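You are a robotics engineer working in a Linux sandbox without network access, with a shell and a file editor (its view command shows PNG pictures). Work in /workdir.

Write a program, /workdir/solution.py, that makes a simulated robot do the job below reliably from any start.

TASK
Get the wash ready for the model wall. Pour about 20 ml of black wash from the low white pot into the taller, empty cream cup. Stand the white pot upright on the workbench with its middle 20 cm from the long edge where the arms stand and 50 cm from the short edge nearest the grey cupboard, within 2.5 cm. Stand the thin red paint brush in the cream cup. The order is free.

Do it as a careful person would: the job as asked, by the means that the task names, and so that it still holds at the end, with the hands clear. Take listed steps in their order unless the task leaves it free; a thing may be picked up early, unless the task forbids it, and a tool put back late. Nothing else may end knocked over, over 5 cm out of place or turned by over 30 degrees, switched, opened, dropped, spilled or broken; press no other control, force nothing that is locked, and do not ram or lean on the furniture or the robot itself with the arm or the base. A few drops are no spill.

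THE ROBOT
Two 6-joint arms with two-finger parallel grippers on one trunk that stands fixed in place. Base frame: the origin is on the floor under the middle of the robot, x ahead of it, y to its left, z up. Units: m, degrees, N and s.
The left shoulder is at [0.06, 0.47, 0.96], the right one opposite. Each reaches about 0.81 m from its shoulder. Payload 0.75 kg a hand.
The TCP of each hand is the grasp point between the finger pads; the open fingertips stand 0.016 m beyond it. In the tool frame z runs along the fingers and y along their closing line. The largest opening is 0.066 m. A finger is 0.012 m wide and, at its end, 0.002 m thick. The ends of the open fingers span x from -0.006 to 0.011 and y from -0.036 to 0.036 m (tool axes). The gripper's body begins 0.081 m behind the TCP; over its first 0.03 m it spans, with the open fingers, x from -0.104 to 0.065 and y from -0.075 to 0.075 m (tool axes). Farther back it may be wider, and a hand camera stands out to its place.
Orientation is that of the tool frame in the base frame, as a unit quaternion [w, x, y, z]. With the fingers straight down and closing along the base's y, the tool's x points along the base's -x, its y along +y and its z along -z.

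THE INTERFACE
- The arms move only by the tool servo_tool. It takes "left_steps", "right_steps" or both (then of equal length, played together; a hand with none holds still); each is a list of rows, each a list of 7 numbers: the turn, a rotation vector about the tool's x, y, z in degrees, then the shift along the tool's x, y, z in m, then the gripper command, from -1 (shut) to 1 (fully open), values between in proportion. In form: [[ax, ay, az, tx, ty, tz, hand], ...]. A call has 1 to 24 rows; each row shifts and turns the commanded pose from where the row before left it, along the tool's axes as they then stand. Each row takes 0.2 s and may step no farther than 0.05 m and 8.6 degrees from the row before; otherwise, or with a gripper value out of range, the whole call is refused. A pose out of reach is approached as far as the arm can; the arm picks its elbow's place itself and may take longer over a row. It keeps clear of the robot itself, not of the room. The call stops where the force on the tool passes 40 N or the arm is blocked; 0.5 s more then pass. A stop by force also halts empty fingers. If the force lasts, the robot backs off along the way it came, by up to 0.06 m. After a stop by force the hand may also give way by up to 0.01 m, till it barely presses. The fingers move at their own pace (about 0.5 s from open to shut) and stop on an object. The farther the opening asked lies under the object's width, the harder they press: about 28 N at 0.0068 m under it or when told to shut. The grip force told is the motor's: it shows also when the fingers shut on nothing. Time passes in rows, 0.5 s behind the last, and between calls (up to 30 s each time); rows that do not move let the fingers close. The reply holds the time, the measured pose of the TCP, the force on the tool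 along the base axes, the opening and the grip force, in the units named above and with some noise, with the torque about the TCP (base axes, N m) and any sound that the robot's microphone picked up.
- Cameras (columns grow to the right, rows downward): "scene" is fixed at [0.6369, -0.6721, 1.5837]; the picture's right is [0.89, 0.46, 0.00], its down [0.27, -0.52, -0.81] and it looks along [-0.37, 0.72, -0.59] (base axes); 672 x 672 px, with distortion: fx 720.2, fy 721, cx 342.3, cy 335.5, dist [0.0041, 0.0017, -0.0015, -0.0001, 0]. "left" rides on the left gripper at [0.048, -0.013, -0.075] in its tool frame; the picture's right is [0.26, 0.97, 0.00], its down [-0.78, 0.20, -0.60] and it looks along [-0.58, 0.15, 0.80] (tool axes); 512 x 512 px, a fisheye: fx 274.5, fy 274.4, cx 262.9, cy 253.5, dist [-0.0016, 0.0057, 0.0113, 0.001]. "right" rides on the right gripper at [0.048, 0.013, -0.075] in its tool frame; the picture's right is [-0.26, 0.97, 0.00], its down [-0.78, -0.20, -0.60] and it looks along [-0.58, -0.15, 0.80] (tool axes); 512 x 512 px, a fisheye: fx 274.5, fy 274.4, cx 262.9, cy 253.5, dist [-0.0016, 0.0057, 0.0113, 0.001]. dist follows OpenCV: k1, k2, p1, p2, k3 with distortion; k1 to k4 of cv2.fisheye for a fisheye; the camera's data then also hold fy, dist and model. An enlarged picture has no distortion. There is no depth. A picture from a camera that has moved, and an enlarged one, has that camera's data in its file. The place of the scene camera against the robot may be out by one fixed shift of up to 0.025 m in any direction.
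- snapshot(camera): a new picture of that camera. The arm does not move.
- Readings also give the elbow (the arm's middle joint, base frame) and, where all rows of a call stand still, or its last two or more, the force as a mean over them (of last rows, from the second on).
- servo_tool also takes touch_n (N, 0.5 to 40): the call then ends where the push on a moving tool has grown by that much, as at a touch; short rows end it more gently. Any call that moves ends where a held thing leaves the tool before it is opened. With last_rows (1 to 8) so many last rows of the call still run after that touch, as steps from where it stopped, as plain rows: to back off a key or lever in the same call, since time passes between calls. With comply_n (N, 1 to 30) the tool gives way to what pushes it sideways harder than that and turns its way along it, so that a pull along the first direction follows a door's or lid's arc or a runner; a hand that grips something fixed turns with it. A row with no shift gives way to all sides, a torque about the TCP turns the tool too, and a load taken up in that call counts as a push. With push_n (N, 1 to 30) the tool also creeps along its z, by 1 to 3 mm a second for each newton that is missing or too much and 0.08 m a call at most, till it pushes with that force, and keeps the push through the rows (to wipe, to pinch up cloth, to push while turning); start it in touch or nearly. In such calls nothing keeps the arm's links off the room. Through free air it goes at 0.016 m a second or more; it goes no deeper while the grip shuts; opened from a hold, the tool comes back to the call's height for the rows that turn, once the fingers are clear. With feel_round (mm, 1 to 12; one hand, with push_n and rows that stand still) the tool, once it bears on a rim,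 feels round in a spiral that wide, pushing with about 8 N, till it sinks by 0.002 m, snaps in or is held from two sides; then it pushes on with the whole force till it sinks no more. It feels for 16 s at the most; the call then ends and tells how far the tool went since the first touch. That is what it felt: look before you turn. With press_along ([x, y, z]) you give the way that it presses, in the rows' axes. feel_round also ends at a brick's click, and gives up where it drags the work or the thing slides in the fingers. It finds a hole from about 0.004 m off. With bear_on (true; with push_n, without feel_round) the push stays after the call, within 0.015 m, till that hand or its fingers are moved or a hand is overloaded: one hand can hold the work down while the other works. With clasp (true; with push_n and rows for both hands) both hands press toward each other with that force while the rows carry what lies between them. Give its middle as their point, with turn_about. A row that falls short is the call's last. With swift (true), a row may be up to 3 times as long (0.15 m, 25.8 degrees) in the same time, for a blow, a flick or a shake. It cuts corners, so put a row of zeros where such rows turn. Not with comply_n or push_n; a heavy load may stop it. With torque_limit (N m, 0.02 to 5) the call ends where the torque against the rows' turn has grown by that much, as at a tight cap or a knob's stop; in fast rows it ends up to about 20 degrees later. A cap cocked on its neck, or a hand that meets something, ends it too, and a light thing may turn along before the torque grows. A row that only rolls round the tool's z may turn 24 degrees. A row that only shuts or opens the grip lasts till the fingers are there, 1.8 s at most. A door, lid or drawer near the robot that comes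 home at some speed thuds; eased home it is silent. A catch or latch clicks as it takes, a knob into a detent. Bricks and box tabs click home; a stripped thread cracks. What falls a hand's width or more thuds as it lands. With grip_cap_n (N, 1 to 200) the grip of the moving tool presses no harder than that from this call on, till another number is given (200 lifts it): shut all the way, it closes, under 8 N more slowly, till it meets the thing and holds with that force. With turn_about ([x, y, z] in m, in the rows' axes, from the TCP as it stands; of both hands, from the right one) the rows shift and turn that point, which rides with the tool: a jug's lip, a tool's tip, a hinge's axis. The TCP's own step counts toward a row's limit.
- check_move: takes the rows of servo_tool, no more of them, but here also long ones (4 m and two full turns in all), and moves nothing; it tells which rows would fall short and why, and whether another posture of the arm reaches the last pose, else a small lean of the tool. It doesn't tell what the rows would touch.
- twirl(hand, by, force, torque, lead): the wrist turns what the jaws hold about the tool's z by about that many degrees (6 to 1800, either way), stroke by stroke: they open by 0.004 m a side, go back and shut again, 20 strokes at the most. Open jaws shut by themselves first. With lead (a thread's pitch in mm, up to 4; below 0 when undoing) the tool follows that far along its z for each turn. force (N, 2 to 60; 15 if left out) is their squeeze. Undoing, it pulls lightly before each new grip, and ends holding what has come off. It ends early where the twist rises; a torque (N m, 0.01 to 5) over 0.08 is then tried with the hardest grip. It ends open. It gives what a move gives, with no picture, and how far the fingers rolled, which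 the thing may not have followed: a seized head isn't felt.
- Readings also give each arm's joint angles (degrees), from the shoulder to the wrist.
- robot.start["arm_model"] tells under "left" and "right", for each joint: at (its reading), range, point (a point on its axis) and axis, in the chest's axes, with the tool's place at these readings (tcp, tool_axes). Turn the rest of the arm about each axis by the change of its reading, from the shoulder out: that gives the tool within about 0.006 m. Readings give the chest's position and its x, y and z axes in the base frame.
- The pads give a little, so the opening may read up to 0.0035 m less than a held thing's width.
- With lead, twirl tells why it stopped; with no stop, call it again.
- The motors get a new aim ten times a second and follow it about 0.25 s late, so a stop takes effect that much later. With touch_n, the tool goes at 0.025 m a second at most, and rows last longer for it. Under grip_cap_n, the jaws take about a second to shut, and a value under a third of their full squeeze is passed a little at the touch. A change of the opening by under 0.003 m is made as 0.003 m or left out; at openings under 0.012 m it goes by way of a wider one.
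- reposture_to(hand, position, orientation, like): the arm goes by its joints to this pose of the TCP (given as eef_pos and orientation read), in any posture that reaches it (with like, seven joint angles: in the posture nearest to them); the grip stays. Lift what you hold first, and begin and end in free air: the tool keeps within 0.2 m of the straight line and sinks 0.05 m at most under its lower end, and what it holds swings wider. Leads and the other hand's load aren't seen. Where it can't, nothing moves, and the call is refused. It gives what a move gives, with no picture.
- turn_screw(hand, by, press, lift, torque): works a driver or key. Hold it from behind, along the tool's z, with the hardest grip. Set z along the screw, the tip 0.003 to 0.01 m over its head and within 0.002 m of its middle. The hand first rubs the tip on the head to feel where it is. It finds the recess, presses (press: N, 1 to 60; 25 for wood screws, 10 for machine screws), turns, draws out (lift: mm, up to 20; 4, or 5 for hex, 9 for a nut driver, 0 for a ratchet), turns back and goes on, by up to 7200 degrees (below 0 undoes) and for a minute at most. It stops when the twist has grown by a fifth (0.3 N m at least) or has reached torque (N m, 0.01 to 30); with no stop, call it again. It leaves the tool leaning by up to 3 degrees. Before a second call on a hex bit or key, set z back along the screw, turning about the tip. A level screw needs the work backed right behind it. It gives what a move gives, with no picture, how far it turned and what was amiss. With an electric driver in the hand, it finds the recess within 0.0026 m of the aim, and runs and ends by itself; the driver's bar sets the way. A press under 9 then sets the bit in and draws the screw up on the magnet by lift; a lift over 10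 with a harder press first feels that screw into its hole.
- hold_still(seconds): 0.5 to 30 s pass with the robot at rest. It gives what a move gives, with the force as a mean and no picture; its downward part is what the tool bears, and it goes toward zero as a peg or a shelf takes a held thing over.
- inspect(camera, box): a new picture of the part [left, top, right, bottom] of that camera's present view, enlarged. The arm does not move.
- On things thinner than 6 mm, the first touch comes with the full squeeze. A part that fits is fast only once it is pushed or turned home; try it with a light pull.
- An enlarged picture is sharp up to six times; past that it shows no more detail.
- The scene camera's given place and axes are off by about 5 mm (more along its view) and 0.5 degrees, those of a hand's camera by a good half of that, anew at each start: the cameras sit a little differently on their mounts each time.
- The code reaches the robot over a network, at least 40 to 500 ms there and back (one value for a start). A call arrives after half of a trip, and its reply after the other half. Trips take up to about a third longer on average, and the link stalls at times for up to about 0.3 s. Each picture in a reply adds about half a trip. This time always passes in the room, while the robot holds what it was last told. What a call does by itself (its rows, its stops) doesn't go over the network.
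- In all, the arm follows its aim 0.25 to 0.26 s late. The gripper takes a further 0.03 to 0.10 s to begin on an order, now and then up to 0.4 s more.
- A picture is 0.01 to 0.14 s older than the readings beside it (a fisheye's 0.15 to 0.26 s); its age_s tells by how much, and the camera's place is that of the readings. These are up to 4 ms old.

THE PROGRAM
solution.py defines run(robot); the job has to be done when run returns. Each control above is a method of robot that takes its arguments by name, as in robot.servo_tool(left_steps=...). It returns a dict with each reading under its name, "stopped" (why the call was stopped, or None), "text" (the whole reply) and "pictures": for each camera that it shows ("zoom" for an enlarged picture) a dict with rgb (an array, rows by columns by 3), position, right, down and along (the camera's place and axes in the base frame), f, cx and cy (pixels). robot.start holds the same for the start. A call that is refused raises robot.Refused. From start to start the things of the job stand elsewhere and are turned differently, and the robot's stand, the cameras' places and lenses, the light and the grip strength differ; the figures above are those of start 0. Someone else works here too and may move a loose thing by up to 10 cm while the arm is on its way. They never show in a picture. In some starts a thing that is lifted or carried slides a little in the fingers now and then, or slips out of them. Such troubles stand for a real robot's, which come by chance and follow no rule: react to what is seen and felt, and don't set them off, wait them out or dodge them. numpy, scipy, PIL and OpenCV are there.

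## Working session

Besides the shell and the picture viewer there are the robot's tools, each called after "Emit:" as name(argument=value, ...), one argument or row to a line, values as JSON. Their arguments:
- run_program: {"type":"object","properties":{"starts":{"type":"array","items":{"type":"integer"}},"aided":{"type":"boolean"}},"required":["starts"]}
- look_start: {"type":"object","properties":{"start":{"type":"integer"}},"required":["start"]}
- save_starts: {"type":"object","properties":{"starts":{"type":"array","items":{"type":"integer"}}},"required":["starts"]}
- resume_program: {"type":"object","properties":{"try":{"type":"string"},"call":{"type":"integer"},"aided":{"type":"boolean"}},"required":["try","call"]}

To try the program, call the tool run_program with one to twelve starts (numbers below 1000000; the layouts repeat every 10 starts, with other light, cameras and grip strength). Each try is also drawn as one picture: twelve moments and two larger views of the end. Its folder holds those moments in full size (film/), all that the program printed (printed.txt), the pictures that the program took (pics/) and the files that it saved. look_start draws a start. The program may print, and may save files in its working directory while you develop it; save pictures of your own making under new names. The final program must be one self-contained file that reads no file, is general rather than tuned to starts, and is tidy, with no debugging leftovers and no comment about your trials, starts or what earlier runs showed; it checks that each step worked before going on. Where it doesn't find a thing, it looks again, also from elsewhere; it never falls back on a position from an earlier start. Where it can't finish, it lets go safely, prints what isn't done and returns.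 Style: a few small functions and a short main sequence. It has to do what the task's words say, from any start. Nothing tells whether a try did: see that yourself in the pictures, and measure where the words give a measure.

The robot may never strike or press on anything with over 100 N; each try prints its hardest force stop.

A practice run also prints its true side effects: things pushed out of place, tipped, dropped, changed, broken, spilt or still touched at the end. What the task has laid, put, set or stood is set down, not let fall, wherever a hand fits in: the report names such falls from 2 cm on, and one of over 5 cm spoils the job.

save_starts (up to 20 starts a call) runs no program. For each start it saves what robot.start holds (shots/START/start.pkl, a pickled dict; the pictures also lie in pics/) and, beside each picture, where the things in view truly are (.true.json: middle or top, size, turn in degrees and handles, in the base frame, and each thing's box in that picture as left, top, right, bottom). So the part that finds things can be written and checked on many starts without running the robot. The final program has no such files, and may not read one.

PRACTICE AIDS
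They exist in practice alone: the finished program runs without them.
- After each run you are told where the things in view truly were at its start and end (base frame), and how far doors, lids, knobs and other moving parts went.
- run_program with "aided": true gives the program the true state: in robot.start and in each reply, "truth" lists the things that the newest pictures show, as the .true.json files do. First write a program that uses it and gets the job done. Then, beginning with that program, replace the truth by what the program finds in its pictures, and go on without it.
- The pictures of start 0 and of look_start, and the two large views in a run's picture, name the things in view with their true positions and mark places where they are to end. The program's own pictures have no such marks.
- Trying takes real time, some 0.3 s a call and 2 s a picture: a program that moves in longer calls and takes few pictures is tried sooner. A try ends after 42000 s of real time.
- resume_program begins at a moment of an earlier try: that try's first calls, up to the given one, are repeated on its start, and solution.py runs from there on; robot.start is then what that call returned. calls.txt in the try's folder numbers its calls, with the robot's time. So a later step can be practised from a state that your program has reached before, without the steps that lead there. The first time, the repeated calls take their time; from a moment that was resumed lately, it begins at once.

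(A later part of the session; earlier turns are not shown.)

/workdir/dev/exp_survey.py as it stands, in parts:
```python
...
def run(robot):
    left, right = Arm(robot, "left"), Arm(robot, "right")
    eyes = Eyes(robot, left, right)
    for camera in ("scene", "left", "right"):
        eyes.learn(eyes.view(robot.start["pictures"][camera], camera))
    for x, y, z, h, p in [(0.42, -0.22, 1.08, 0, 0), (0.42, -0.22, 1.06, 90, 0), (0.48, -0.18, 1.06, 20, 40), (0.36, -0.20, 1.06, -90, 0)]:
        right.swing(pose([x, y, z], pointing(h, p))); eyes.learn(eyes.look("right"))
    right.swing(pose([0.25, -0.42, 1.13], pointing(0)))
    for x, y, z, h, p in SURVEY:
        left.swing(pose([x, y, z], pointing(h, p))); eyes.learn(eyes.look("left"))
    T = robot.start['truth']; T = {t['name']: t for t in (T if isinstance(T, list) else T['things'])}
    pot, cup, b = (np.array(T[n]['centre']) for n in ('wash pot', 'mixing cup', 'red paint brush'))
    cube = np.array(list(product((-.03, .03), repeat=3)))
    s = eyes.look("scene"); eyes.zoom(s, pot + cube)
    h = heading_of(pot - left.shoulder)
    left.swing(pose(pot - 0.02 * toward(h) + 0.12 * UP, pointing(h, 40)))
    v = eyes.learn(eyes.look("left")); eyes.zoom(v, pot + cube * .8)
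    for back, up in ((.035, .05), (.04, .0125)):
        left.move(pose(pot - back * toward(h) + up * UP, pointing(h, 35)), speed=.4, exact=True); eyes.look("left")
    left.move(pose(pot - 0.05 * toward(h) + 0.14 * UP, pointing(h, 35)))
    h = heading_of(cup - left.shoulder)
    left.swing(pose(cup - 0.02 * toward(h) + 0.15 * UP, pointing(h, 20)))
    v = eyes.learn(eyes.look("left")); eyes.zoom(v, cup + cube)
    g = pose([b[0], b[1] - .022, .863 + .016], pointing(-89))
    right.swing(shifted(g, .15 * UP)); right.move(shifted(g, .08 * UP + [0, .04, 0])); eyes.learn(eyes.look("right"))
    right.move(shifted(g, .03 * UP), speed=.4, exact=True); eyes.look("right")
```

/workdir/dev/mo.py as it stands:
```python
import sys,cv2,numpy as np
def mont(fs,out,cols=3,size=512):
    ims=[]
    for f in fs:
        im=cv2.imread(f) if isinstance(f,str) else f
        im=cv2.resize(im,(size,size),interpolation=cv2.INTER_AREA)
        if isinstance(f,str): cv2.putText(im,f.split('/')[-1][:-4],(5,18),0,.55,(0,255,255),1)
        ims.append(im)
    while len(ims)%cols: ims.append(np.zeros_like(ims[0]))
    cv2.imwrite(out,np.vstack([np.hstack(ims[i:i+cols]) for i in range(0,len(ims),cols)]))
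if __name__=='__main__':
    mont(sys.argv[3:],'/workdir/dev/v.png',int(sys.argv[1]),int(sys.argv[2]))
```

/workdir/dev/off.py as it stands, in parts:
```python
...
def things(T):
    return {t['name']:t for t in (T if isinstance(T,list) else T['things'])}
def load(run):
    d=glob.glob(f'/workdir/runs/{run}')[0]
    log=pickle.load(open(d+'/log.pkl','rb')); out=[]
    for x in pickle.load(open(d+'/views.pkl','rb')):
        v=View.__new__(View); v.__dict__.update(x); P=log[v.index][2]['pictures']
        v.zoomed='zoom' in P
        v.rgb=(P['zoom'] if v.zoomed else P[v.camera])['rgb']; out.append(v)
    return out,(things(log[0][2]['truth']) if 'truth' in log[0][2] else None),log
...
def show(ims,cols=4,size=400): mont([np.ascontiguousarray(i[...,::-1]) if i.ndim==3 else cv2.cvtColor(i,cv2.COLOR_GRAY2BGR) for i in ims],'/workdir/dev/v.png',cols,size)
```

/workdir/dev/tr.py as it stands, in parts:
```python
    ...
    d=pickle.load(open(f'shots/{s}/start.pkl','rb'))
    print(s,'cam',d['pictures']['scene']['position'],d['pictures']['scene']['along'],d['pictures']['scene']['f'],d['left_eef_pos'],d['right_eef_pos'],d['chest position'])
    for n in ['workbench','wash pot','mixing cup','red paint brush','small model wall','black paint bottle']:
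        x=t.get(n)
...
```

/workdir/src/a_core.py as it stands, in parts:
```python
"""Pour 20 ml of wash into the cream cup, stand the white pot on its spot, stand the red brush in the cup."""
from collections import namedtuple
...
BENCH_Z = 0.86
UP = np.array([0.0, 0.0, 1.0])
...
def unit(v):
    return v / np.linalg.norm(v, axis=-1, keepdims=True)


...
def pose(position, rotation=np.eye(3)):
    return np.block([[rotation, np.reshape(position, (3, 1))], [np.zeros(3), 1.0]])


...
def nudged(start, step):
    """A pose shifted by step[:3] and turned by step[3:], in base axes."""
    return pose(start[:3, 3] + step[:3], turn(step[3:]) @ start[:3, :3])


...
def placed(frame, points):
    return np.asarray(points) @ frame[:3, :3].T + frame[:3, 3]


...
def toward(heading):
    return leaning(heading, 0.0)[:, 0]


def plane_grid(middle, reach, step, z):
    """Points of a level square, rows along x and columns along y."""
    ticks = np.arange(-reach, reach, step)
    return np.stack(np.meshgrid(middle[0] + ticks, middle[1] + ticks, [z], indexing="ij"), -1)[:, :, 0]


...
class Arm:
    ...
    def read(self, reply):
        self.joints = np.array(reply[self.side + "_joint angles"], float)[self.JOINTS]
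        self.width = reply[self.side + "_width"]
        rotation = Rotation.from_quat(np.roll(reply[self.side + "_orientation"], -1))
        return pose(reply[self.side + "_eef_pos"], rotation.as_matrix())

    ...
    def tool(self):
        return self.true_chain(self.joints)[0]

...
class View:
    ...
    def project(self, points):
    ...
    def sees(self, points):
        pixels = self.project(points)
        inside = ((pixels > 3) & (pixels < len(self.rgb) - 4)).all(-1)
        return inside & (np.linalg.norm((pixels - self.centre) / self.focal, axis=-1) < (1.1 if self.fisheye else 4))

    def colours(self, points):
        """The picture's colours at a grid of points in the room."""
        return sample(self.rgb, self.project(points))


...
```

```bash
cd /workdir && cat > dev/t1.py <<'E'
exec(open('dev/off.py').read())
for s in (23,25,27,28):
    V,T,log=load(f'011_start{s}'); seen={}
    for i,(n,k,r) in enumerate(log):
        if 'truth' in r:
            for nm,t in things(r['truth']).items():
                c=t.get('centre')
                if nm=='lid' or c is None: continue
                if nm in seen and np.abs(np.subtract(seen[nm][1],c)).max()>.002: print(s,nm,seen[nm],(i,c))
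                seen[nm]=(i,c)
    if s==25: print(seen['small model wall'])
    print(s,[(i,np.round(r['right_eef_pos'],2).tolist()) for i,(n,k,r) in enumerate(log) if 'right_steps' in k][-5:])
V,T,log=load('011_start23')
print([(j,v.index,v.camera,v.zoomed) for j,v in enumerate(V)])
g=plane_grid((0.5,0.45),0.45,0.0015,BENCH_Z)
show([(v.colours(g)*v.sees(g)[...,None]).astype(np.uint8) for v in [V[0],V[7]]+V[11:19]+[V[8],V[10]]])
E
python3 dev/t1.py
```

```text
23 red paint brush (53, [0.309, -0.182, 0.867]) (54, [0.331, -0.115, 0.867])
23 [(9, [0.24, -0.42, 1.14]), (51, [0.31, -0.21, 1.03]), (52, [0.31, -0.17, 0.96]), (54, [0.31, -0.21, 0.91]), (55, [0.31, -0.21, 0.91])]
25 small model wall (42, [0.47, 0.28, 0.889]) (43, [0.47, 0.278, 0.892])
25 small model wall (45, [0.472, 0.278, 0.893]) (46, [0.471, 0.281, 0.889])
25 small model wall (47, [0.471, 0.281, 0.889]) (48, [0.463, 0.287, 0.889])
(57, [0.463, 0.287, 0.889])
25 [(9, [0.25, -0.42, 1.13]), (52, [0.31, -0.25, 1.03]), (53, [0.31, -0.21, 0.96]), (55, [0.3, -0.25, 0.91]), (56, [0.31, -0.25, 0.91])]
27 red paint brush (53, [0.309, -0.182, 0.867]) (54, [0.316, -0.11, 0.867])
27 [(9, [0.25, -0.42, 1.14]), (51, [0.31, -0.2, 1.03]), (52, [0.31, -0.17, 0.96]), (54, [0.31, -0.21, 0.91]), (55, [0.31, -0.2, 0.91])]
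28 red paint brush (55, [0.359, -0.182, 0.867]) (56, [0.377, -0.241, 0.867])
28 [(53, [0.37, -0.2, 1.03]), (54, [0.37, -0.16, 0.96]), (56, [0.36, -0.2, 0.9]), (57, [0.37, -0.2, 0.91]), (58, [0.37, -0.2, 0.91])]
[(0, 0, 'scene', False), (1, 0, 'left', False), (2, 0, 'right', False), (3, 2, 'right', False), (4, 4, 'right', False), (5, 6, 'right', False), (6, 8, 'right', False), (7, 11, 'left', False), (8, 13, 'left', False), (9, 15, 'left', False), (10, 17, 'left', False), (11, 19, 'left', False), (12, 21, 'left', False), (13, 23, 'left', False), (14, 25, 'left', False), (15, 27, 'left', False), (16, 29, 'left', False), (17, 31, 'left', False), (18, 33, 'left', False), (19, 34, 'scene', False), (20, 35, 'scene', True), (21, 37, 'left', False), (22, 38, 'left', True), (23, 43, 'left', False), (24, 46, 'left', False), (25, 49, 'left', False), (26, 50, 'left', True), (27, 53, 'right', False), (28, 56, 'right', False)]
```

View /workdir/dev/v.png

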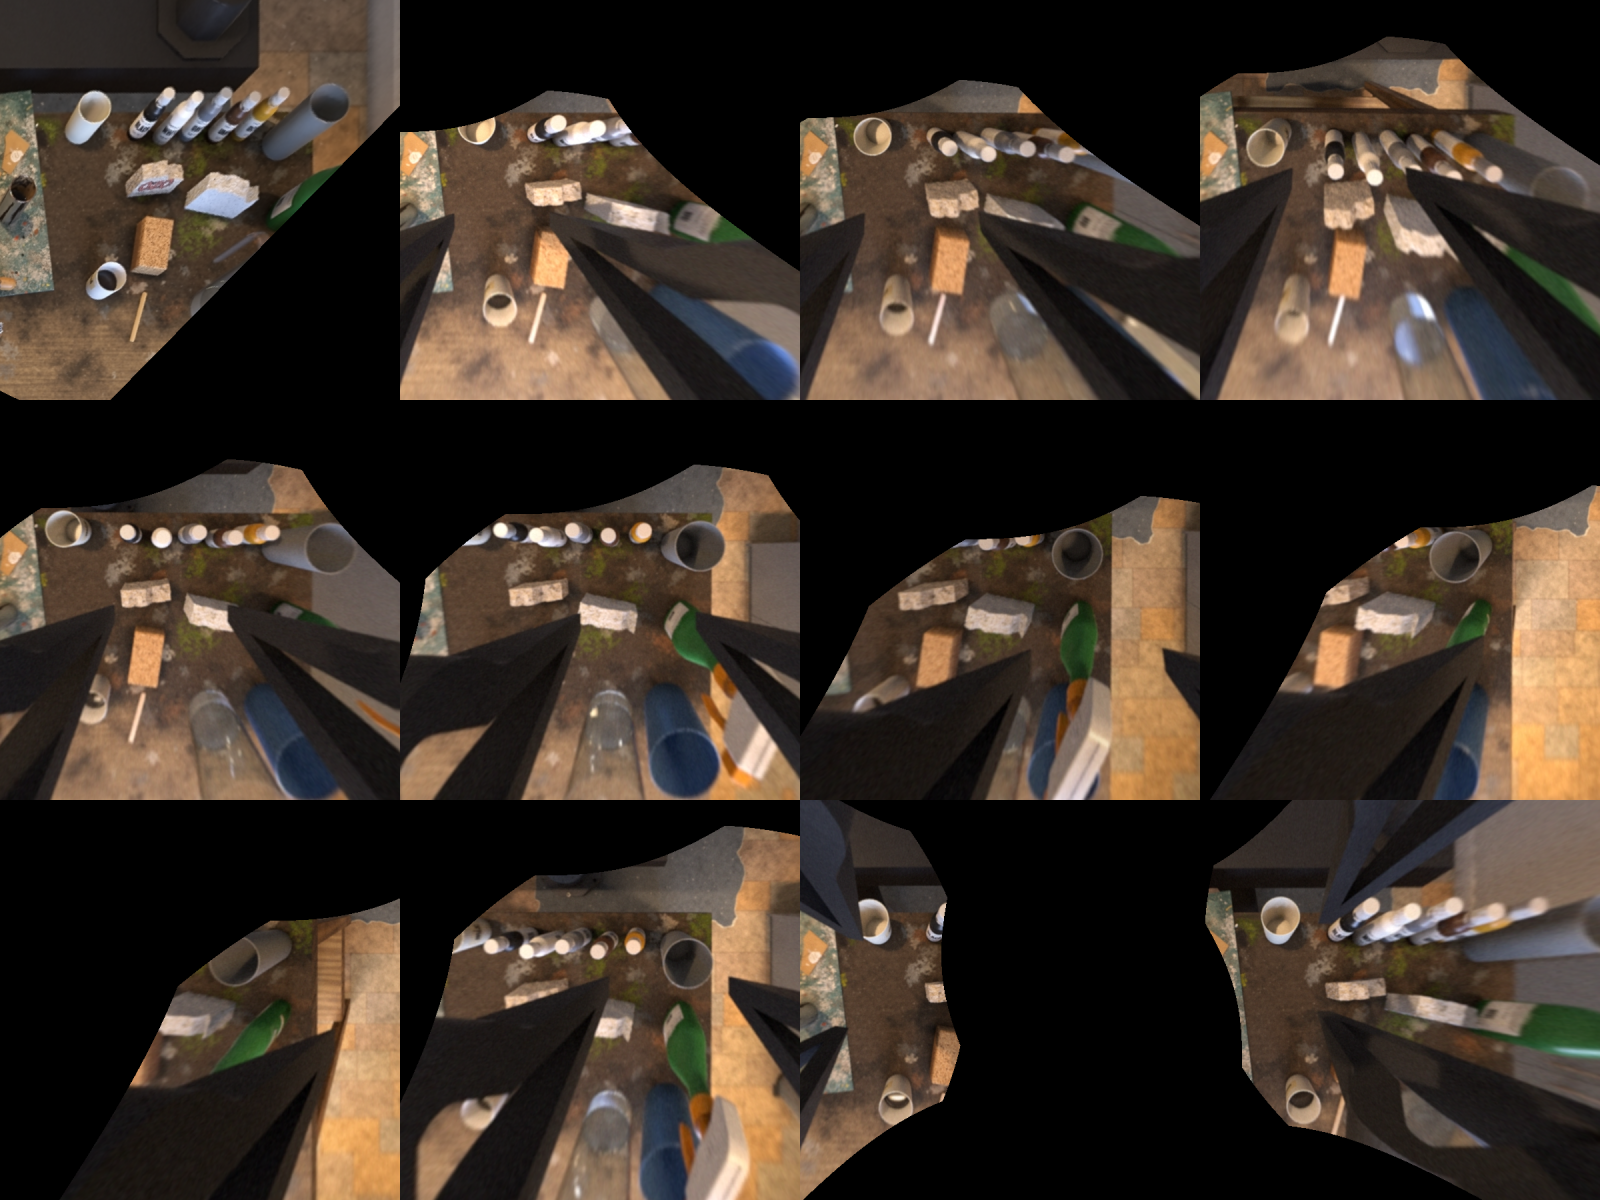

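```bash
cd /workdir && cat > dev/t2.py <<'E'
exec(open('dev/off.py').read())
import time
from itertools import combinations
def texture(v,grid):
    shade=np.log(v.colours(grid).astype(np.float32)+12)
    shade=cv2.GaussianBlur(shade,(0,0),.7)-cv2.GaussianBlur(shade,(0,0),3)
    return shade/np.sqrt(cv2.GaussianBlur((shade**2).sum(-1),(0,0),3)+1e-4)[...,None]*v.sees(grid)[...,None]
ims=[]
for s in (20,22,25,28):
    V,T,log=load(f'011_start{s}'); t=time.time()
    vs=[V[0]]+V[7:14]+[V[21]]
    hs=np.arange(0,.115,.005); sc=[]
    for h in hs:
        g=plane_grid((0.52,0.2),0.26,0.002,BENCH_Z+h)
        tx=[texture(v,g) for v in vs]
        n={(i,j):cv2.GaussianBlur((tx[i]*tx[j]).sum(-1),(0,0),3) for i,j in combinations(range(len(vs)),2) if np.linalg.norm(vs[i].position-vs[j].position)>.05}
        sc.append(sum(np.maximum(x,0)**3 for x in n.values()))
        if h==0:
            g0=g; M=[np.max([x for k,x in n.items() if i in k],0)>.7 for i in range(len(vs))]
    sc=np.array(sc); H=hs[sc.argmax(0)]
    hull=np.zeros(H.shape); alive=np.ones(H.shape,bool)
    for h in hs:
        g=plane_grid((0.52,0.2),0.26,0.002,BENCH_Z+h)
        for v,m in zip(vs,M):
            hit=v.position+(g-v.position)*(BENCH_Z-v.position[2])/(BENCH_Z+h-v.position[2])
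            alive&=cv2.remap(m.astype(np.uint8),((hit-g0[0,0])[...,1::-1]/.002).astype(np.float32),None,0)==0
        hull[alive]=h
    print(time.time()-t)
    cm=lambda H:cv2.applyColorMap((H/.12*255).astype(np.uint8),cv2.COLORMAP_TURBO)[...,::-1]
    ims+=[V[7].colours(g0),cm(H),cm(hull)]
show(ims,6,280)
E
python3 dev/t2.py
```

```text
7.770649671554565
7.856866121292114
7.547131299972534
7.709082126617432
```

View /workdir/dev/v.png

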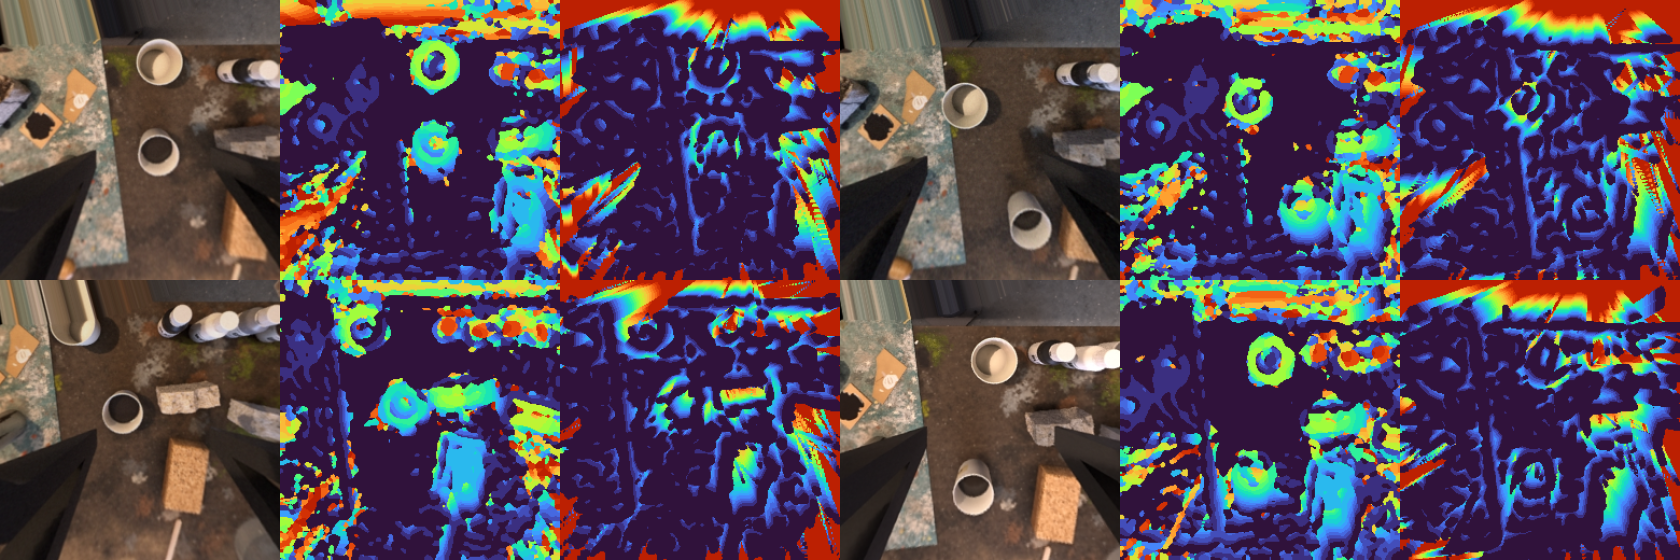

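```bash
cd /workdir && cat > dev/t2.py <<'E'
exec(open('dev/off.py').read())
import time
from itertools import combinations
def blur(a,s): return cv2.GaussianBlur(a,(0,0),s)
def texture(v,grid):
    shade=np.log(v.colours(grid).mean(-1,dtype=np.float32)+12)
    shade=blur(shade,.7)-blur(shade,2.5)
    return shade/np.sqrt(blur(shade**2,2.5)+1e-4)*v.sees(grid)
ims=[]
for s in (20,22,25,28):
    V,T,log=load(f'011_start{s}'); t=time.time()
    vs=[V[0]]+V[7:15]+[V[21],V[25]]
    hs=np.arange(0,.125,.005); sc=[];s2=[]
    for h in hs:
        g=plane_grid((0.52,0.2),0.26,0.002,BENCH_Z+h)
        tx=[texture(v,g) for v in vs]
        n={(i,j):blur(tx[i]*tx[j],2.5) for i,j in combinations(range(len(vs)),2) if np.linalg.norm(vs[i].position-vs[j].position)>.05}
        sc.append(sum(np.maximum(x,0)**3 for x in n.values()))
        s2.append(blur(sum(tx)**2-sum(x*x for x in tx),2.5)/2)
    sc=np.array(sc); H=hs[sc.argmax(0)]; s2=np.array(s2); H2=hs[s2.argmax(0)]
    print(time.time()-t)
    cm=lambda H:cv2.applyColorMap(cv2.medianBlur((H/.125*255).astype(np.uint8),5),cv2.COLORMAP_TURBO)[...,::-1]
    ims+=[cm(H*(sc.max(0)>sc[0]*1.5+2)),cm(H2*(s2.max(0)>np.maximum(s2[0],0)+5)),cm(H2*(s2.max(0)>np.maximum(s2[0],0)+8))]
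show(ims,6,280)
E
python3 dev/t2.py
```

```text
7.76239013671875
7.097938060760498
7.178765058517456
6.500513553619385
```

View /workdir/dev/v.png

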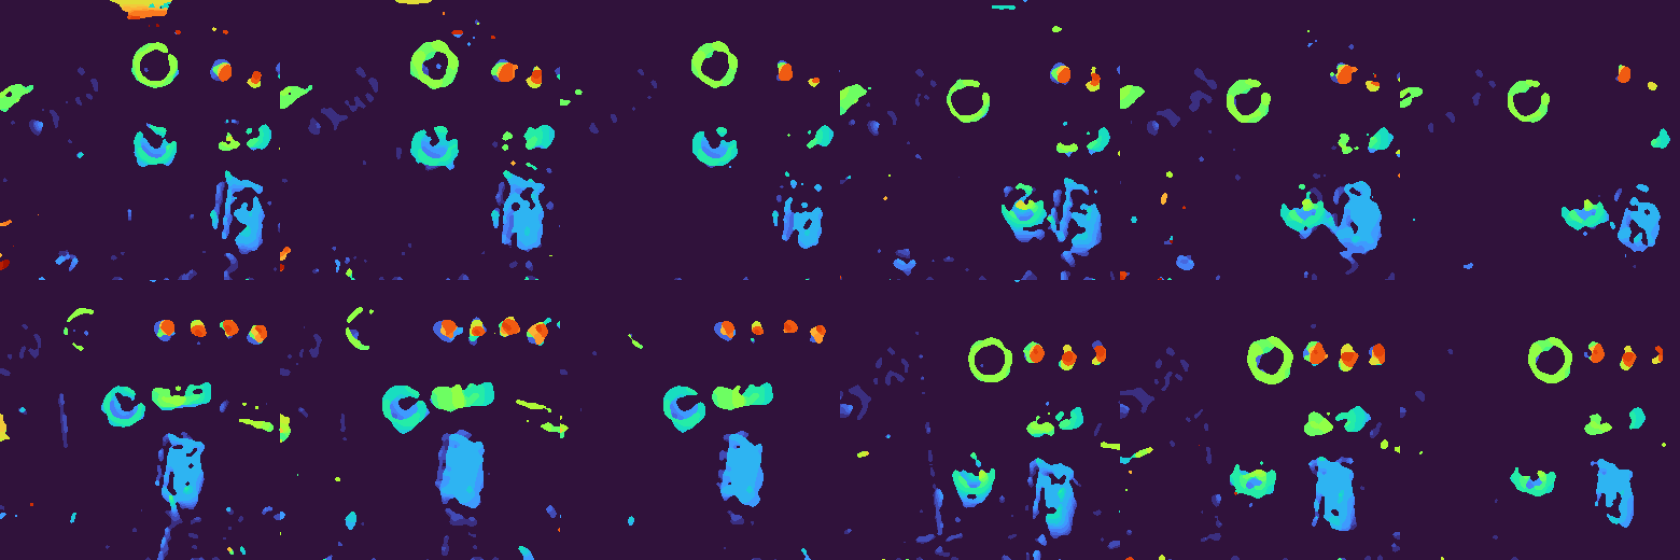

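```bash
cd /workdir && cat > src/b_see.py <<'E'


# ---------------------------------------------------------------- the bench

def blur(image, sigma, along_rows=0):
    return cv2.GaussianBlur(image, (0, 0), sigma, sigmaY=along_rows)


def shades(view, points):
    return np.log(view.colours(points).astype(np.float32) + 12)


def bench_edge(views, axis, low, high):
    """Normal and offset of the straight line across a base axis that lies at the same place in most views."""
    grid, ridges = plane_grid((0.55, 0.55), 0.45, 0.0015, BENCH_Z), []
    for view in views:
        smooth = blur(shades(view, grid), *np.roll([4.0, 0.8], axis))
        across, along = np.roll(np.linalg.norm(np.gradient(smooth, axis=(0, 1)), axis=-1), axis, 0)
        crest = (across > np.roll(across, 1, axis)) & (across > np.roll(across, -1, axis))
        ridges.append(grid[crest & (across > 0.025 + 4 * along) & view.sees(grid)])
    offsets, normals = np.arange(low, high, 0.0015), [toward(90 * axis + yaw) for yaw in np.arange(-6, 6.1, 0.25)]
    votes = np.array([[np.histogram(ridge @ normal, offsets)[0] for ridge in ridges] for normal in normals], float)
    votes = np.sqrt(gaussian_filter1d(votes, 1.0)).sum(1)
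    votes -= gaussian_filter1d(votes, 8.0)
    best, place = np.unravel_index(votes.argmax(), votes.shape)
    return normals[best][:2], offsets[place:place + 2].mean(), votes


# ---------------------------------------------------------------- pot and cup

class Vessel:
    """A thin-walled pot that widens upward; its frame sits in the middle of its underside."""

    WALL, FLOOR = 0.0015, 0.002

    def __init__(self, name, foot, rim, height):
        self.name, self.foot, self.rim, self.height = name, foot, rim, height
        self.shape = np.vstack([self.ring(0.0, 0.002), self.ring(0.002), self.ring(height / 2), self.ring(height)])

    def radius(self, height):
        return self.foot + (self.rim - self.foot) * height / self.height

    def ring(self, height, inset=0.0):
        angles = np.radians(np.arange(0, 360, 5))
        return (self.radius(height) - inset) * np.c_[np.cos(angles), np.sin(angles), 0 * angles] + height * UP

    def edges(self, view, frame, reach):
        """Normals of the planes through the camera that graze the edges seen near the expected outline."""
        rays = placed(frame, self.shape) - view.position
        middle = rays.mean(0)
        axes = np.linalg.svd([middle])[2][1:]
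        flat = rays @ axes.T * (middle @ middle / (rays @ middle))[:, None]
        hull = cv2.convexHull(flat.astype(np.float32))[:, 0]
        length = np.cumsum(np.linalg.norm(hull - np.roll(hull, 1, 0), axis=1))
        spots = np.transpose([np.interp(np.arange(90) / 90, length / length[-1], side, period=1) for side in hull.T])
        along = unit(np.roll(spots, -1, 0) - np.roll(spots, 1, 0))
        offsets = np.arange(-reach, reach, 0.0002)
        probes = middle + (spots[:, None] + offsets[:, None] * (along[:, None, ::-1] * [1, -1])) @ axes
        change = np.gradient(blur(shades(view, view.position + probes), 1.5, 0.7), axis=1)
        strength = np.linalg.norm(change, axis=-1) - change.mean(-1)
        found = probes[np.arange(90), (strength * (1 - 0.5 * (offsets / reach) ** 2)).argmax(1)]
        normals = unit(np.cross(found, along @ axes))
        return (normals * -np.sign(normals @ middle)[:, None])[view.sees(view.position + found)]

    def fit(self, views, frame, doubt=(0.01, 0.01, 0.001, 0, 0, 0), reaches=(0.004, 0.003, 0.003)):
        """The frame, within `doubt` of the given one, whose outline fits the views, and the share that fits."""
        step = np.zeros(6)
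        for reach in reaches:
            planes = [self.edges(view, nudged(frame, step * doubt), reach) for view in views]

            def misses(trial):
                points = placed(nudged(frame, trial * doubt), self.shape)
                return np.concatenate([((points - view.position) @ normals.T).max(0) / 0.001
                                       for view, normals in zip(views, planes)])

            step = least_squares(lambda trial: np.r_[np.arcsinh(3 * misses(trial)) / 3, trial], step).x
        return nudged(frame, step * doubt), np.sum(np.abs(misses(step)) < 0.7) / (90 * len(views))

    def rim_scores(self, view, grid):
        """How well the edges round each point of a grid at the rim's height follow the rim's circle."""
        down, right = np.gradient(blur(shades(view, grid).mean(-1), 1.0))
        doubled = (down + 1j * right) ** 2 / (down ** 2 + right ** 2 + 0.0004) * view.sees(grid)
        spokes = np.arange(-40, 41)[:, None] + 1j * np.arange(-40, 41)
        band = np.exp(-(np.abs(spokes) - 1000 * self.rim + 0.5) ** 2 / 2)
        return fftconvolve(doubled, band / band.sum() * np.exp(-2j * np.angle(spokes)), "same").real

    def find(self, views, middle, reach):
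        """The vessel's frame, standing within reach of `middle`, and the share of its outline that is seen there."""
        grid = plane_grid(middle, reach + 0.04, 0.001, BENCH_Z + self.height)
        scores = sum(self.rim_scores(view, grid) for view in views)
        peaks = scores == cv2.dilate(scores, np.ones((25, 25)))
        likely = grid[peaks][np.argsort(-scores[peaks])[:4]]
        return sorted((self.fit(views, pose(rim - self.height * UP)) for rim in likely), key=lambda fit: -fit[1])


POT, CUP = Vessel("white pot", 0.0272, 0.031, 0.045), Vessel("cream cup", 0.0284, 0.033, 0.060)
E
sed -i 's/^from scipy.optimize import.*/from scipy.ndimage import gaussian_filter1d\n&\nfrom scipy.signal import fftconvolve\nfrom scipy.spatial import cKDTree/' src/a_core.py
cat > dev/t3.py <<'E'
exec(open('dev/off.py').read())
import time
B={0:(.75,-.09),1:(.75,-.09),2:(.75,-.09),3:(.7,-.14),4:(.7,-.14),5:(.7,-.19),6:(.75,-.14),7:(.7,-.14),8:(.75,-.14),9:(.75,-.19)}
for s in (20,21,22,23,25,26,27,28,29):
    V,T,log=load(f'011_start{s}'); t=time.time()
    vs=[V[0]]+V[7:19]; out=[]
    for ax,lo,hi,tr in((0,.15,.5,B[s%10][0]-.4),(1,.4,.95,B[s%10][1]+.84)):
        n,o,votes=bench_edge(vs,ax,lo,hi); p=votes.max(0); k=p.argmax(); q=p.copy(); q[max(0,k-45):k+45]=0; r=votes[votes.max(1).argmax()].copy(); r[max(0,k-5):k+6]=0
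        mid=.25 if ax==0 else .55
        out.append('%.3f err %.1f vote %.1f next %.1f %.1f'%(n[1-ax],((o-n[1-ax]*mid)/n[ax]-tr)*1000,p.max(),q.max(),r.max()))
    print(s,out,round(time.time()-t,1))
    for ves,nm in((POT,'wash pot'),(CUP,'mixing cup')):
        tr=np.array(T[nm]['centre'])[:2]; o=[]
        for idx,mid,reach in(([0,7,8,9,10,13],(.55,.15),.3),([19],tr,.12),([7],tr,.12))+((([21],tr,.12),([22],tr,.01),([23],tr,.12),([24],tr,.12)) if ves is POT else (([25],tr,.12),([26],tr,.01))):
            f=ves.find([V[i] for i in idx],mid,reach)
            o.append('%s %.2f/%.2f'%(((f[0][0][:2,3]-tr)*1000).round(1),f[0][1],f[1][1]))
        print('   ',nm[-3:],' | '.join(o))
E
python3 dev/t3.py
```

```text
20 ['0.004 err -6.8 vote 52.9 next 18.0 14.9', '0.004 err 3.9 vote 23.3 next 13.7 10.3'] 4.5
    pot [-149.4    7.4] 0.31/0.31 | [-158.3    9.1] 0.44/0.39 | [-142.6   26.6] 0.62/0.51 | [-9.8  7. ] 1.00/0.42 | [-8.7  7.2] 1.00/0.40 | [-10.1   7.4] 1.00/0.48 | [-10.5   7.2] 0.96/0.51
    cup [132.7   5.3] 0.31/0.29 | [150.9  -4.6] 0.53/0.41 | [-6.4  3.1] 0.41/0.37 | [126.3  81.1] 0.48/0.43 | [-14.  -20.5] 0.52/0.49
21 ['-0.004 err 2.8 vote 59.7 next 12.6 12.0', '0.009 err -3.0 vote 30.5 next 12.9 11.8'] 4.0
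    pot [ 0.1 -2.7] 0.40/0.32 | [50.3 98.6] 0.51/0.43 | [-45.5  43.9] 0.43/0.36 | [-0.4 -1.3] 0.82/0.37 | [-0.6 -1.3] 0.92/0.32 | [-2.2 -0.8] 1.00/0.41 | [-2.9 -0.5] 1.00/0.32
    cup [210.   44.6] 0.35/0.29 | [  4.5 -29.6] 0.51/0.34 | [2.  0.3] 0.38/0.37 | [-0.1  0.9] 0.52/0.42 | [0.7 0.9] 0.77/0.51
22 ['-0.004 err -3.2 vote 58.2 next 15.9 12.9', '0.004 err 0.9 vote 26.1 next 10.4 8.7'] 3.8
    pot [-4.1  1.5] 0.37/0.33 | [61.7 78.6] 0.51/0.37 | [73.  91.7] 0.50/0.47 | [-5.7  3.8] 0.84/0.42 | [-5.4  4.7] 0.98/0.20 | [-7.1  4.9] 1.00/0.53 | [-7.2  5.2] 0.99/0.48
    cup [181.2 104.4] 0.40/0.34 | [ 57.7 -11.8] 0.48/0.44 | [-67.9   2.7] 0.47/0.46 | [-5.4  4.7] 0.52/0.43 | [-4.3  4.6] 0.79/0.44
23 ['-0.004 err 1.8 vote 38.8 next 18.7 12.6', '0.000 err 0.8 vote 30.0 next 12.0 7.4'] 4.4
    pot [-345.2  -44.3] 0.38/0.38 | [-0.1 -5.9] 0.41/0.37 | [-96.8 102. ] 0.41/0.40 | [-1.  -1.5] 1.00/0.34 | [-1.7 -1.1] 1.00/0.47 | [-4.5 -1.3] 1.00/0.44 | [-3.6 -1.7] 0.96/0.42
    cup [337.3  43. ] 0.35/0.30 | [-0.8 57.4] 0.40/0.34 | [  66.5 -100.6] 0.44/0.42 | [ 40.9 -86. ] 0.48/0.46 | [1.4 1.3] 0.50/0.39
25 ['-0.004 err -1.2 vote 42.6 next 19.8 11.5', '0.009 err -2.0 vote 35.7 next 11.2 10.4'] 4.4
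    pot [-1.5 -1.7] 0.30/0.27 | [-127.1   67.2] 0.50/0.44 | [-126.9  -38. ] 0.50/0.42 | [-3.9 -0.6] 0.92/0.41 | [-3.7 -1.2] 1.00/0.33 | [-5.2 -0.9] 1.00/0.40 | [-5.2 -0.6] 0.97/0.43
    cup [ 0.4 -0.5] 0.33/0.30 | [-3.4 -6.5] 0.42/0.39 | [  80.8 -120.8] 0.44/0.42 | [-3.1  0.9] 0.54/0.43 | [-2.5  0.9] 0.97/0.37
26 ['0.000 err -2.7 vote 54.9 next 17.5 10.2', '0.000 err 6.8 vote 31.7 next 11.0 8.9'] 3.6
    pot [-2.4  3.3] 0.41/0.34 | [-44.9  84. ] 0.48/0.46 | [-1.7  3.1] 0.44/0.42 | [-3.4  0.7] 0.83/0.37 | [-6.4  3.2] 0.83/0.20 | [-7.3  0.7] 0.99/0.48 | [-7.4  3.5] 0.90/0.47
    cup [255.6  61.2] 0.33/0.33 | [  5.1 -18.4] 0.63/0.40 | [0.1 3.4] 0.59/0.44 | [ 97.2 133.9] 0.52/0.41 | [-2.6  3.6] 0.49/0.40
27 ['0.000 err 3.8 vote 47.4 next 18.1 12.3', '0.004 err 1.4 vote 32.5 next 12.3 9.0'] 4.5
    pot [3.2 2.4] 0.40/0.38 | [-17.4 114. ] 0.43/0.39 | [-26.2  -1.4] 0.48/0.40 | [0.8 1.9] 1.00/0.39 | [0.8 2.5] 1.00/0.36 | [-0.8  3. ] 1.00/0.57 | [-1.3  3.1] 0.97/0.48
    cup [270.3  73.2] 0.36/0.36 | [-14.6 133.3] 0.49/0.41 | [  46.  -122.5] 0.40/0.40 | [1.3 4. ] 0.49/0.42 | [2.8 3.5] 0.62/0.57
28 ['0.000 err -5.7 vote 58.0 next 14.9 13.6', '0.009 err 8.0 vote 33.8 next 11.3 9.8'] 4.5
    pot [-3.8  2. ] 0.38/0.33 | [-1.   0.5] 0.44/0.42 | [  52.3 -100.6] 0.41/0.40 | [-3.8 -2.2] 0.82/0.43 | [-4.2  4. ] 0.52/0.37 | [-7.6  7.1] 1.00/0.49 | [0.1 5.7] 0.79/0.67
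    cup [195.6 -28.5] 0.42/0.30 | [-33.1 109.5] 0.44/0.40 | [-1.8  1.6] 0.56/0.52 | [  -3.5 -145.3] 0.44/0.44 | [ -8.3 -22.7] 0.44/0.43
29 ['0.000 err -1.2 vote 55.2 next 15.7 12.3', '0.000 err 1.3 vote 44.0 next 9.7 9.7'] 4.5
    pot [-3.4  3.4] 0.44/0.31 | [ -17.2 -123.5] 0.46/0.42 | [-0.9  3.7] 0.46/0.41 | [-3.8  3. ] 1.00/0.36 | [-4.   1.9] 1.00/0.34 | [-5.1  1.3] 0.99/0.56 | [-5.7  1.4] 0.93/0.39
    cup [197.4  19.2] 0.34/0.33 | [38.2 45. ] 0.52/0.50 | [ 49.7 -97.6] 0.46/0.44 | [-2.5  2.7] 0.59/0.49 | [-2.5  0.8] 0.52/0.50
```

```bash
cd /workdir && cat >> dev/off.py <<'E'
def over(v,ves,frame,extra=None,size=400,pad=.7):
    px=v.project(placed(frame,ves.shape)); m=(px.max(0)+px.min(0))/2; h=np.ptp(px,axis=0).max()*pad; k=size/2/h
    im=cv2.warpAffine(v.rgb,np.array([[k,0,(h-m[0])*k],[0,k,(h-m[1])*k]]),(size,size),flags=cv2.INTER_CUBIC)
    f=lambda p:((p-m+h)*k)
    for p in np.vstack([cv2.convexHull(f(px).astype(np.float32))[:,0],f(px[-72:])]): cv2.circle(im,tuple((p*4).astype(int).tolist()),4,(255,0,0),-1,16,2)
    if extra is not None:
        for p in f(v.project(extra)): cv2.circle(im,tuple((p*4).astype(int).tolist()),4,(0,255,0),-1,16,2)
    return im
E
cat > dev/t4.py <<'E'
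exec(open('dev/off.py').read())
ims=[]
for s,i,ves,nm,d in [(23,26,CUP,'mixing cup',(1.4,1.3)),(26,26,CUP,'mixing cup',(-2.6,3.6)),(23,7,CUP,'mixing cup',(1,1)),(23,19,CUP,'mixing cup',(1,1)),(23,19,POT,'wash pot',(0,0)),(28,20,POT,'wash pot',(-4,3)),(28,22,POT,'wash pot',(-4,3)),(28,24,POT,'wash pot',(-7,6))]:
    V,T,log=load(f'011_start{s}'); c=np.r_[np.array(T[nm]['centre'])[:2]+np.array(d)/1000,BENCH_Z]
    f,q=ves.fit([V[i]],pose(c)); print(q,f[:3,3]-c); ims.append(over(V[i],ves,f))
show(ims)
E
python3 dev/t4.py
```

```text
0.5 [-0.0001 -0.0001  0.0025]
0.45555555555555555 [0.0001 0.0002 0.0028]
0.4 [0.0039 0.     0.0004]
0.4 [-0.0047 -0.0033 -0.0001]
0.34444444444444444 [-0.     -0.0061  0.0004]
0.4111111111111111 [ 0.0009 -0.0011  0.0006]
0.5333333333333333 [-0.0002  0.001   0.0002]
0.5888888888888889 [ 0.0002 -0.0003 -0.0002]
```

View /workdir/dev/v.png

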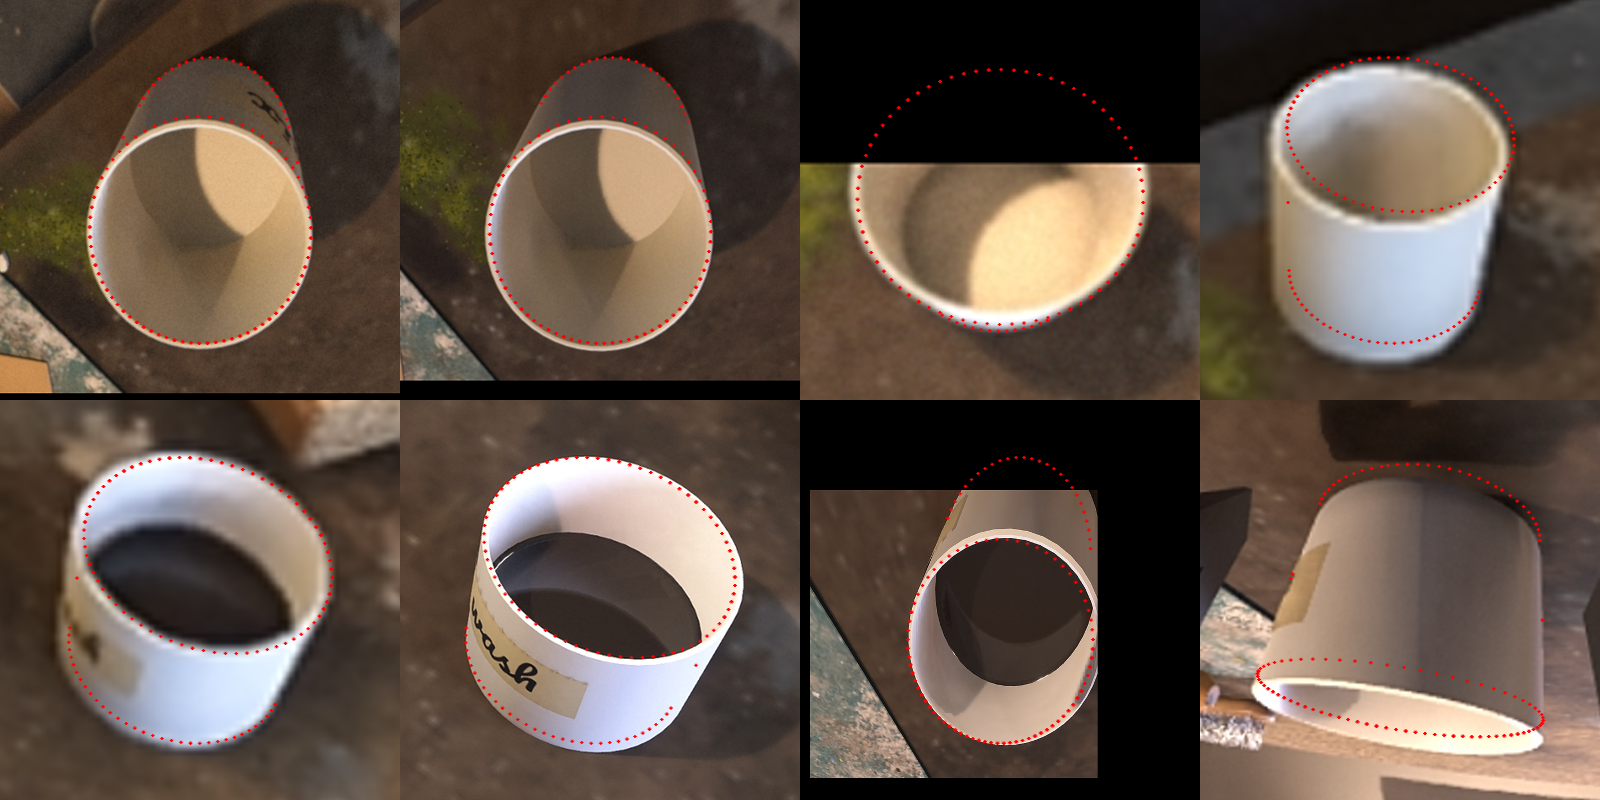

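```bash
cd /workdir && cat > dev/t5.py <<'E'
exec(open('dev/off.py').read())
import json
for i in range(20):
    T={}
    for f in glob.glob(f'shots/{i}/pics/*.true.json'): T.update(things(json.load(open(f))))
    print(i,[(T[n]['size'],T[n].get('foot_top_z')) for n in ('wash pot','mixing cup','red paint brush') if n in T])
for s in (20,28):
    V,T,log=load(f'011_start{s}');print(s,[(T[n]['size'],T[n].get('foot_top_z')) for n in ('wash pot','mixing cup','red paint brush') if n in T])
    print(np.array([V[i].error for i in (0,7,8,9,10,19,21,23,24,25)])*1000)
E
python3 dev/t5.py | awk '{k=$0; sub(/^[0-9]+ /,"",k); if(k!=p)print; p=k}'
```

```text
0 [([0.064, 0.062, 0.045], [0.86, 0.905]), ([0.068, 0.066, 0.06], [0.86, 0.92]), ([0.18, 0.009, 0.009], [0.86, 0.874])]
[[-15.8069  -0.9688   4.2904  16.63     3.5518   6.8242]
 [ -4.7846   4.9294  -0.5644  71.765   13.7507  10.7844]
 [  0.7973   4.3845   3.6617  73.3396  14.5366   7.5756]
 [ -4.7336   7.4002  -4.1236  66.7463  19.1069  -4.839 ]
 [ -5.0228  -0.495   -3.95    75.1218  10.2491   9.8479]
 [-15.1955  -0.6077   5.2474   9.2096   2.0185   4.1312]
 [ -5.1903   7.3366  -3.1927  66.2966  21.0242 -17.9516]
 [ -5.6107   7.7695  -2.4069  59.9812  24.1693 -29.0356]
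 [ -5.985    7.8958  -2.3856  57.1645  25.4745 -33.7277]
 [ -2.3491   8.315   -0.4547  70.8754   9.3421  -8.1022]]
28 [([0.064, 0.062, 0.045], [0.86, 0.905]), ([0.068, 0.066, 0.06], [0.86, 0.92]), ([0.18, 0.009, 0.009], [0.86, 0.874])]
[[  3.042  -19.4423  13.8868  -0.1299   5.6064  -2.0632]
 [ -2.7845   9.3148   3.928  -13.5162  47.7047   0.9342]
 [  3.3223   2.4369  -2.0651 -17.4257  43.6481  38.9595]
 [  5.8697   7.5072  -0.4261 -15.6762  47.5299   9.0536]
 [ -4.7575   6.2878  -1.9055 -18.4121  40.1473 -13.6333]
 [  1.7589 -11.8009   8.9772  -0.5045   2.6006   2.5995]
 [  6.6037  19.6453   0.0927  -6.9704  40.7264  42.5452]
 [  4.9671  11.5442  -0.8024 -15.0978  38.4005  33.4217]
 [  5.3778  12.3832  -0.7911 -13.0888  37.4823  37.7286]
 [ 12.112    3.0087  -1.8303 -16.8823  36.363   28.2109]]
```

```bash
cd /workdir && sed -n 17,30p runs/011_start28/notes.txt | cut -c1-190; cat > dev/t5.py <<'E'
exec(open('dev/off.py').read())
V,T,log=load('011_start28')
for i in (21,22,23,24,25): 
    P=log[V[i].index][2]['pictures']; p=list(P.values())[0]; print(V[i].index,p.get('age_s'),p['position'],np.round(p['along'],4),V[i].tool[:3,3], (np.linalg.inv(V[i].tool)@V[i].pose)[:3,3])
print(log[V[24].index][2]['text'][:600])
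E
python3 dev/t5.py
```

```text
 mv 32 left 86.4 [0.329 0.559 1.151] err [-1.5 -1.4  1.4] [-0.6 -0.9 -0.1] q [-18. -13.  87.  -1. 104. -19.] dq [-0.4 -0.7  0.4  0.9 -0.4 -0.2] w 0.066
 mv 36 left 91.4 [0.601 0.19  1.013] err [-2.7 -5.6 10.1] [ 0.1 -0.7 -0.6] q [28. 26. 73. -2. 40. -1.] dq [ 0.7 -0.6 -0.7 -0.6  0.7  0.3] w 0.066
 mv 39 left 96.3 [0.592 0.2   0.937] err [ 1.7 -3.1  3.5] [-0.2 -1.  -0.1] q [28. 29. 80. -3. 34.  1.] dq [ 0.3 -0.1 -0.2 -0.6 -0.7  0.4] w 0.066
 mv 40 left 97.1 [0.589 0.2   0.933] err [-1.3 -2.6  0.5] [ 0.4 -0.  -0.6] q [28. 29. 80. -2. 35. -0.] dq [ 0.3  0.  -0.2 -0.2  0.3 -0.3] w 0.066
 mv 41 left 97.8 [0.59  0.202 0.933] err [-0.9 -0.7  0.1] [ 0.4  0.2 -0.4] q [28. 29. 80. -2. 35. -0.] dq [ 0.1  0.  -0.2 -0.1  0.5 -0.4] w 0.066
 mv 42 left 98.6 [0.591 0.203 0.933] err [0.1 0.6 0.3] [ 0.1  0.2 -0.1] q [28. 29. 80. -2. 35. -0.] dq [-0.1  0.  -0.2  0.1  0.4 -0.3] w 0.066
 mv 44 left 100.1 [0.587 0.206 0.898] err [0.6 1.  3. ] [-0.1 -0.1  0.4] q [28. 30. 85. -2. 28.  1.] dq [-0.1 -0.3 -0.1 -0.3  0.2  0.5] w 0.066
 mv 45 left 100.8 [0.587 0.206 0.894] err [ 0.4  1.3 -1.7] [ 0.2 -0.   0.2] q [28. 31. 85. -3. 28.  1.] dq [-0.1  0.1  0.1 -0.4 -0.2  0.4] w 0.066
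 mv 46 left 101.6 [0.585 0.205 0.893] err [-1.2  0.  -2.2] [-0.   0.4 -0.3] q [28. 31. 85. -2. 28. -0.] dq [-0.1  0.1  0.1  0.7  0.1 -0.8] w 0.066
 mv 47 left 102.4 [0.586 0.204 0.895] err [-0.6 -0.9 -0.9] [ 0.3  0.  -0.3] q [28. 31. 85. -2. 28.  0.] dq [ 0.1  0.1 -0.1 -0.2  0.1 -0.1] w 0.066
 mv 49 left 104.0 [0.581 0.21  1.017] err [ 3.2  0.6 -6.1] [ 0.4  0.3 -0. ] q [28. 22. 74. -2. 48. -0.] dq [-0.2  0.9 -0.4 -0.1 -0.  -0.2] w 0.066
 mv 50 left 106.0 [0.397 0.233 1.046] err [1.5 4.3 5.9] [-0.2 -1.2  0.5] q [36. -3. 99. -3. 62.  0.] dq [-0.4 -1.   0.2 -0.6 -0.3  0.2] w 0.066
 mv 53 right 113.3 [ 0.36  -0.203  1.029] err [ 0.9  0.7 -0. ] [ 0.  -0.2  0.1] q [ 43.  10.  83.  -4.  87. 130.] dq [ 0.   0.1 -0.2 -0.1 -0.1 -0.1] w 0.066
 mv 54 right 114.4 [ 0.359 -0.165  0.958] err [ 0.3 -1.3 -1.2] [-0.  -0.1 -0.4] q [ 47.  17.  87.  -4.  76. 134.] dq [-0.1 -0.1  0.4 -0.1 -0.3  0.3] w 0.066
37 0.259 [0.5228 0.2138 1.0369] [ 0.9253 -0.323  -0.1991] [0.6014 0.1904 1.0131] [ 0.048   0.0054 -0.0726]
38 0.257 [0.5231 0.2136 1.0368] [ 0.9256 -0.3229 -0.1978] [0.6055 0.196  1.0113] [ 0.0459 -0.0098 -0.072 ]
43 0.255 [0.5105 0.2194 0.967 ] [ 0.9027 -0.3069 -0.3015] [0.5908 0.2034 0.9333] [ 0.0467 -0.0094 -0.0725]
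48 0.241 [0.5051 0.2192 0.9288] [ 0.9015 -0.3131 -0.2987] [0.5857 0.2041 0.8946] [ 0.0461 -0.0095 -0.0729]
51 0.244 [0.332  0.2591 1.0967] [ 0.7796 -0.359  -0.5131] [0.3973 0.2329 1.0459] [ 0.0386 -0.0064 -0.0674]
taken
```

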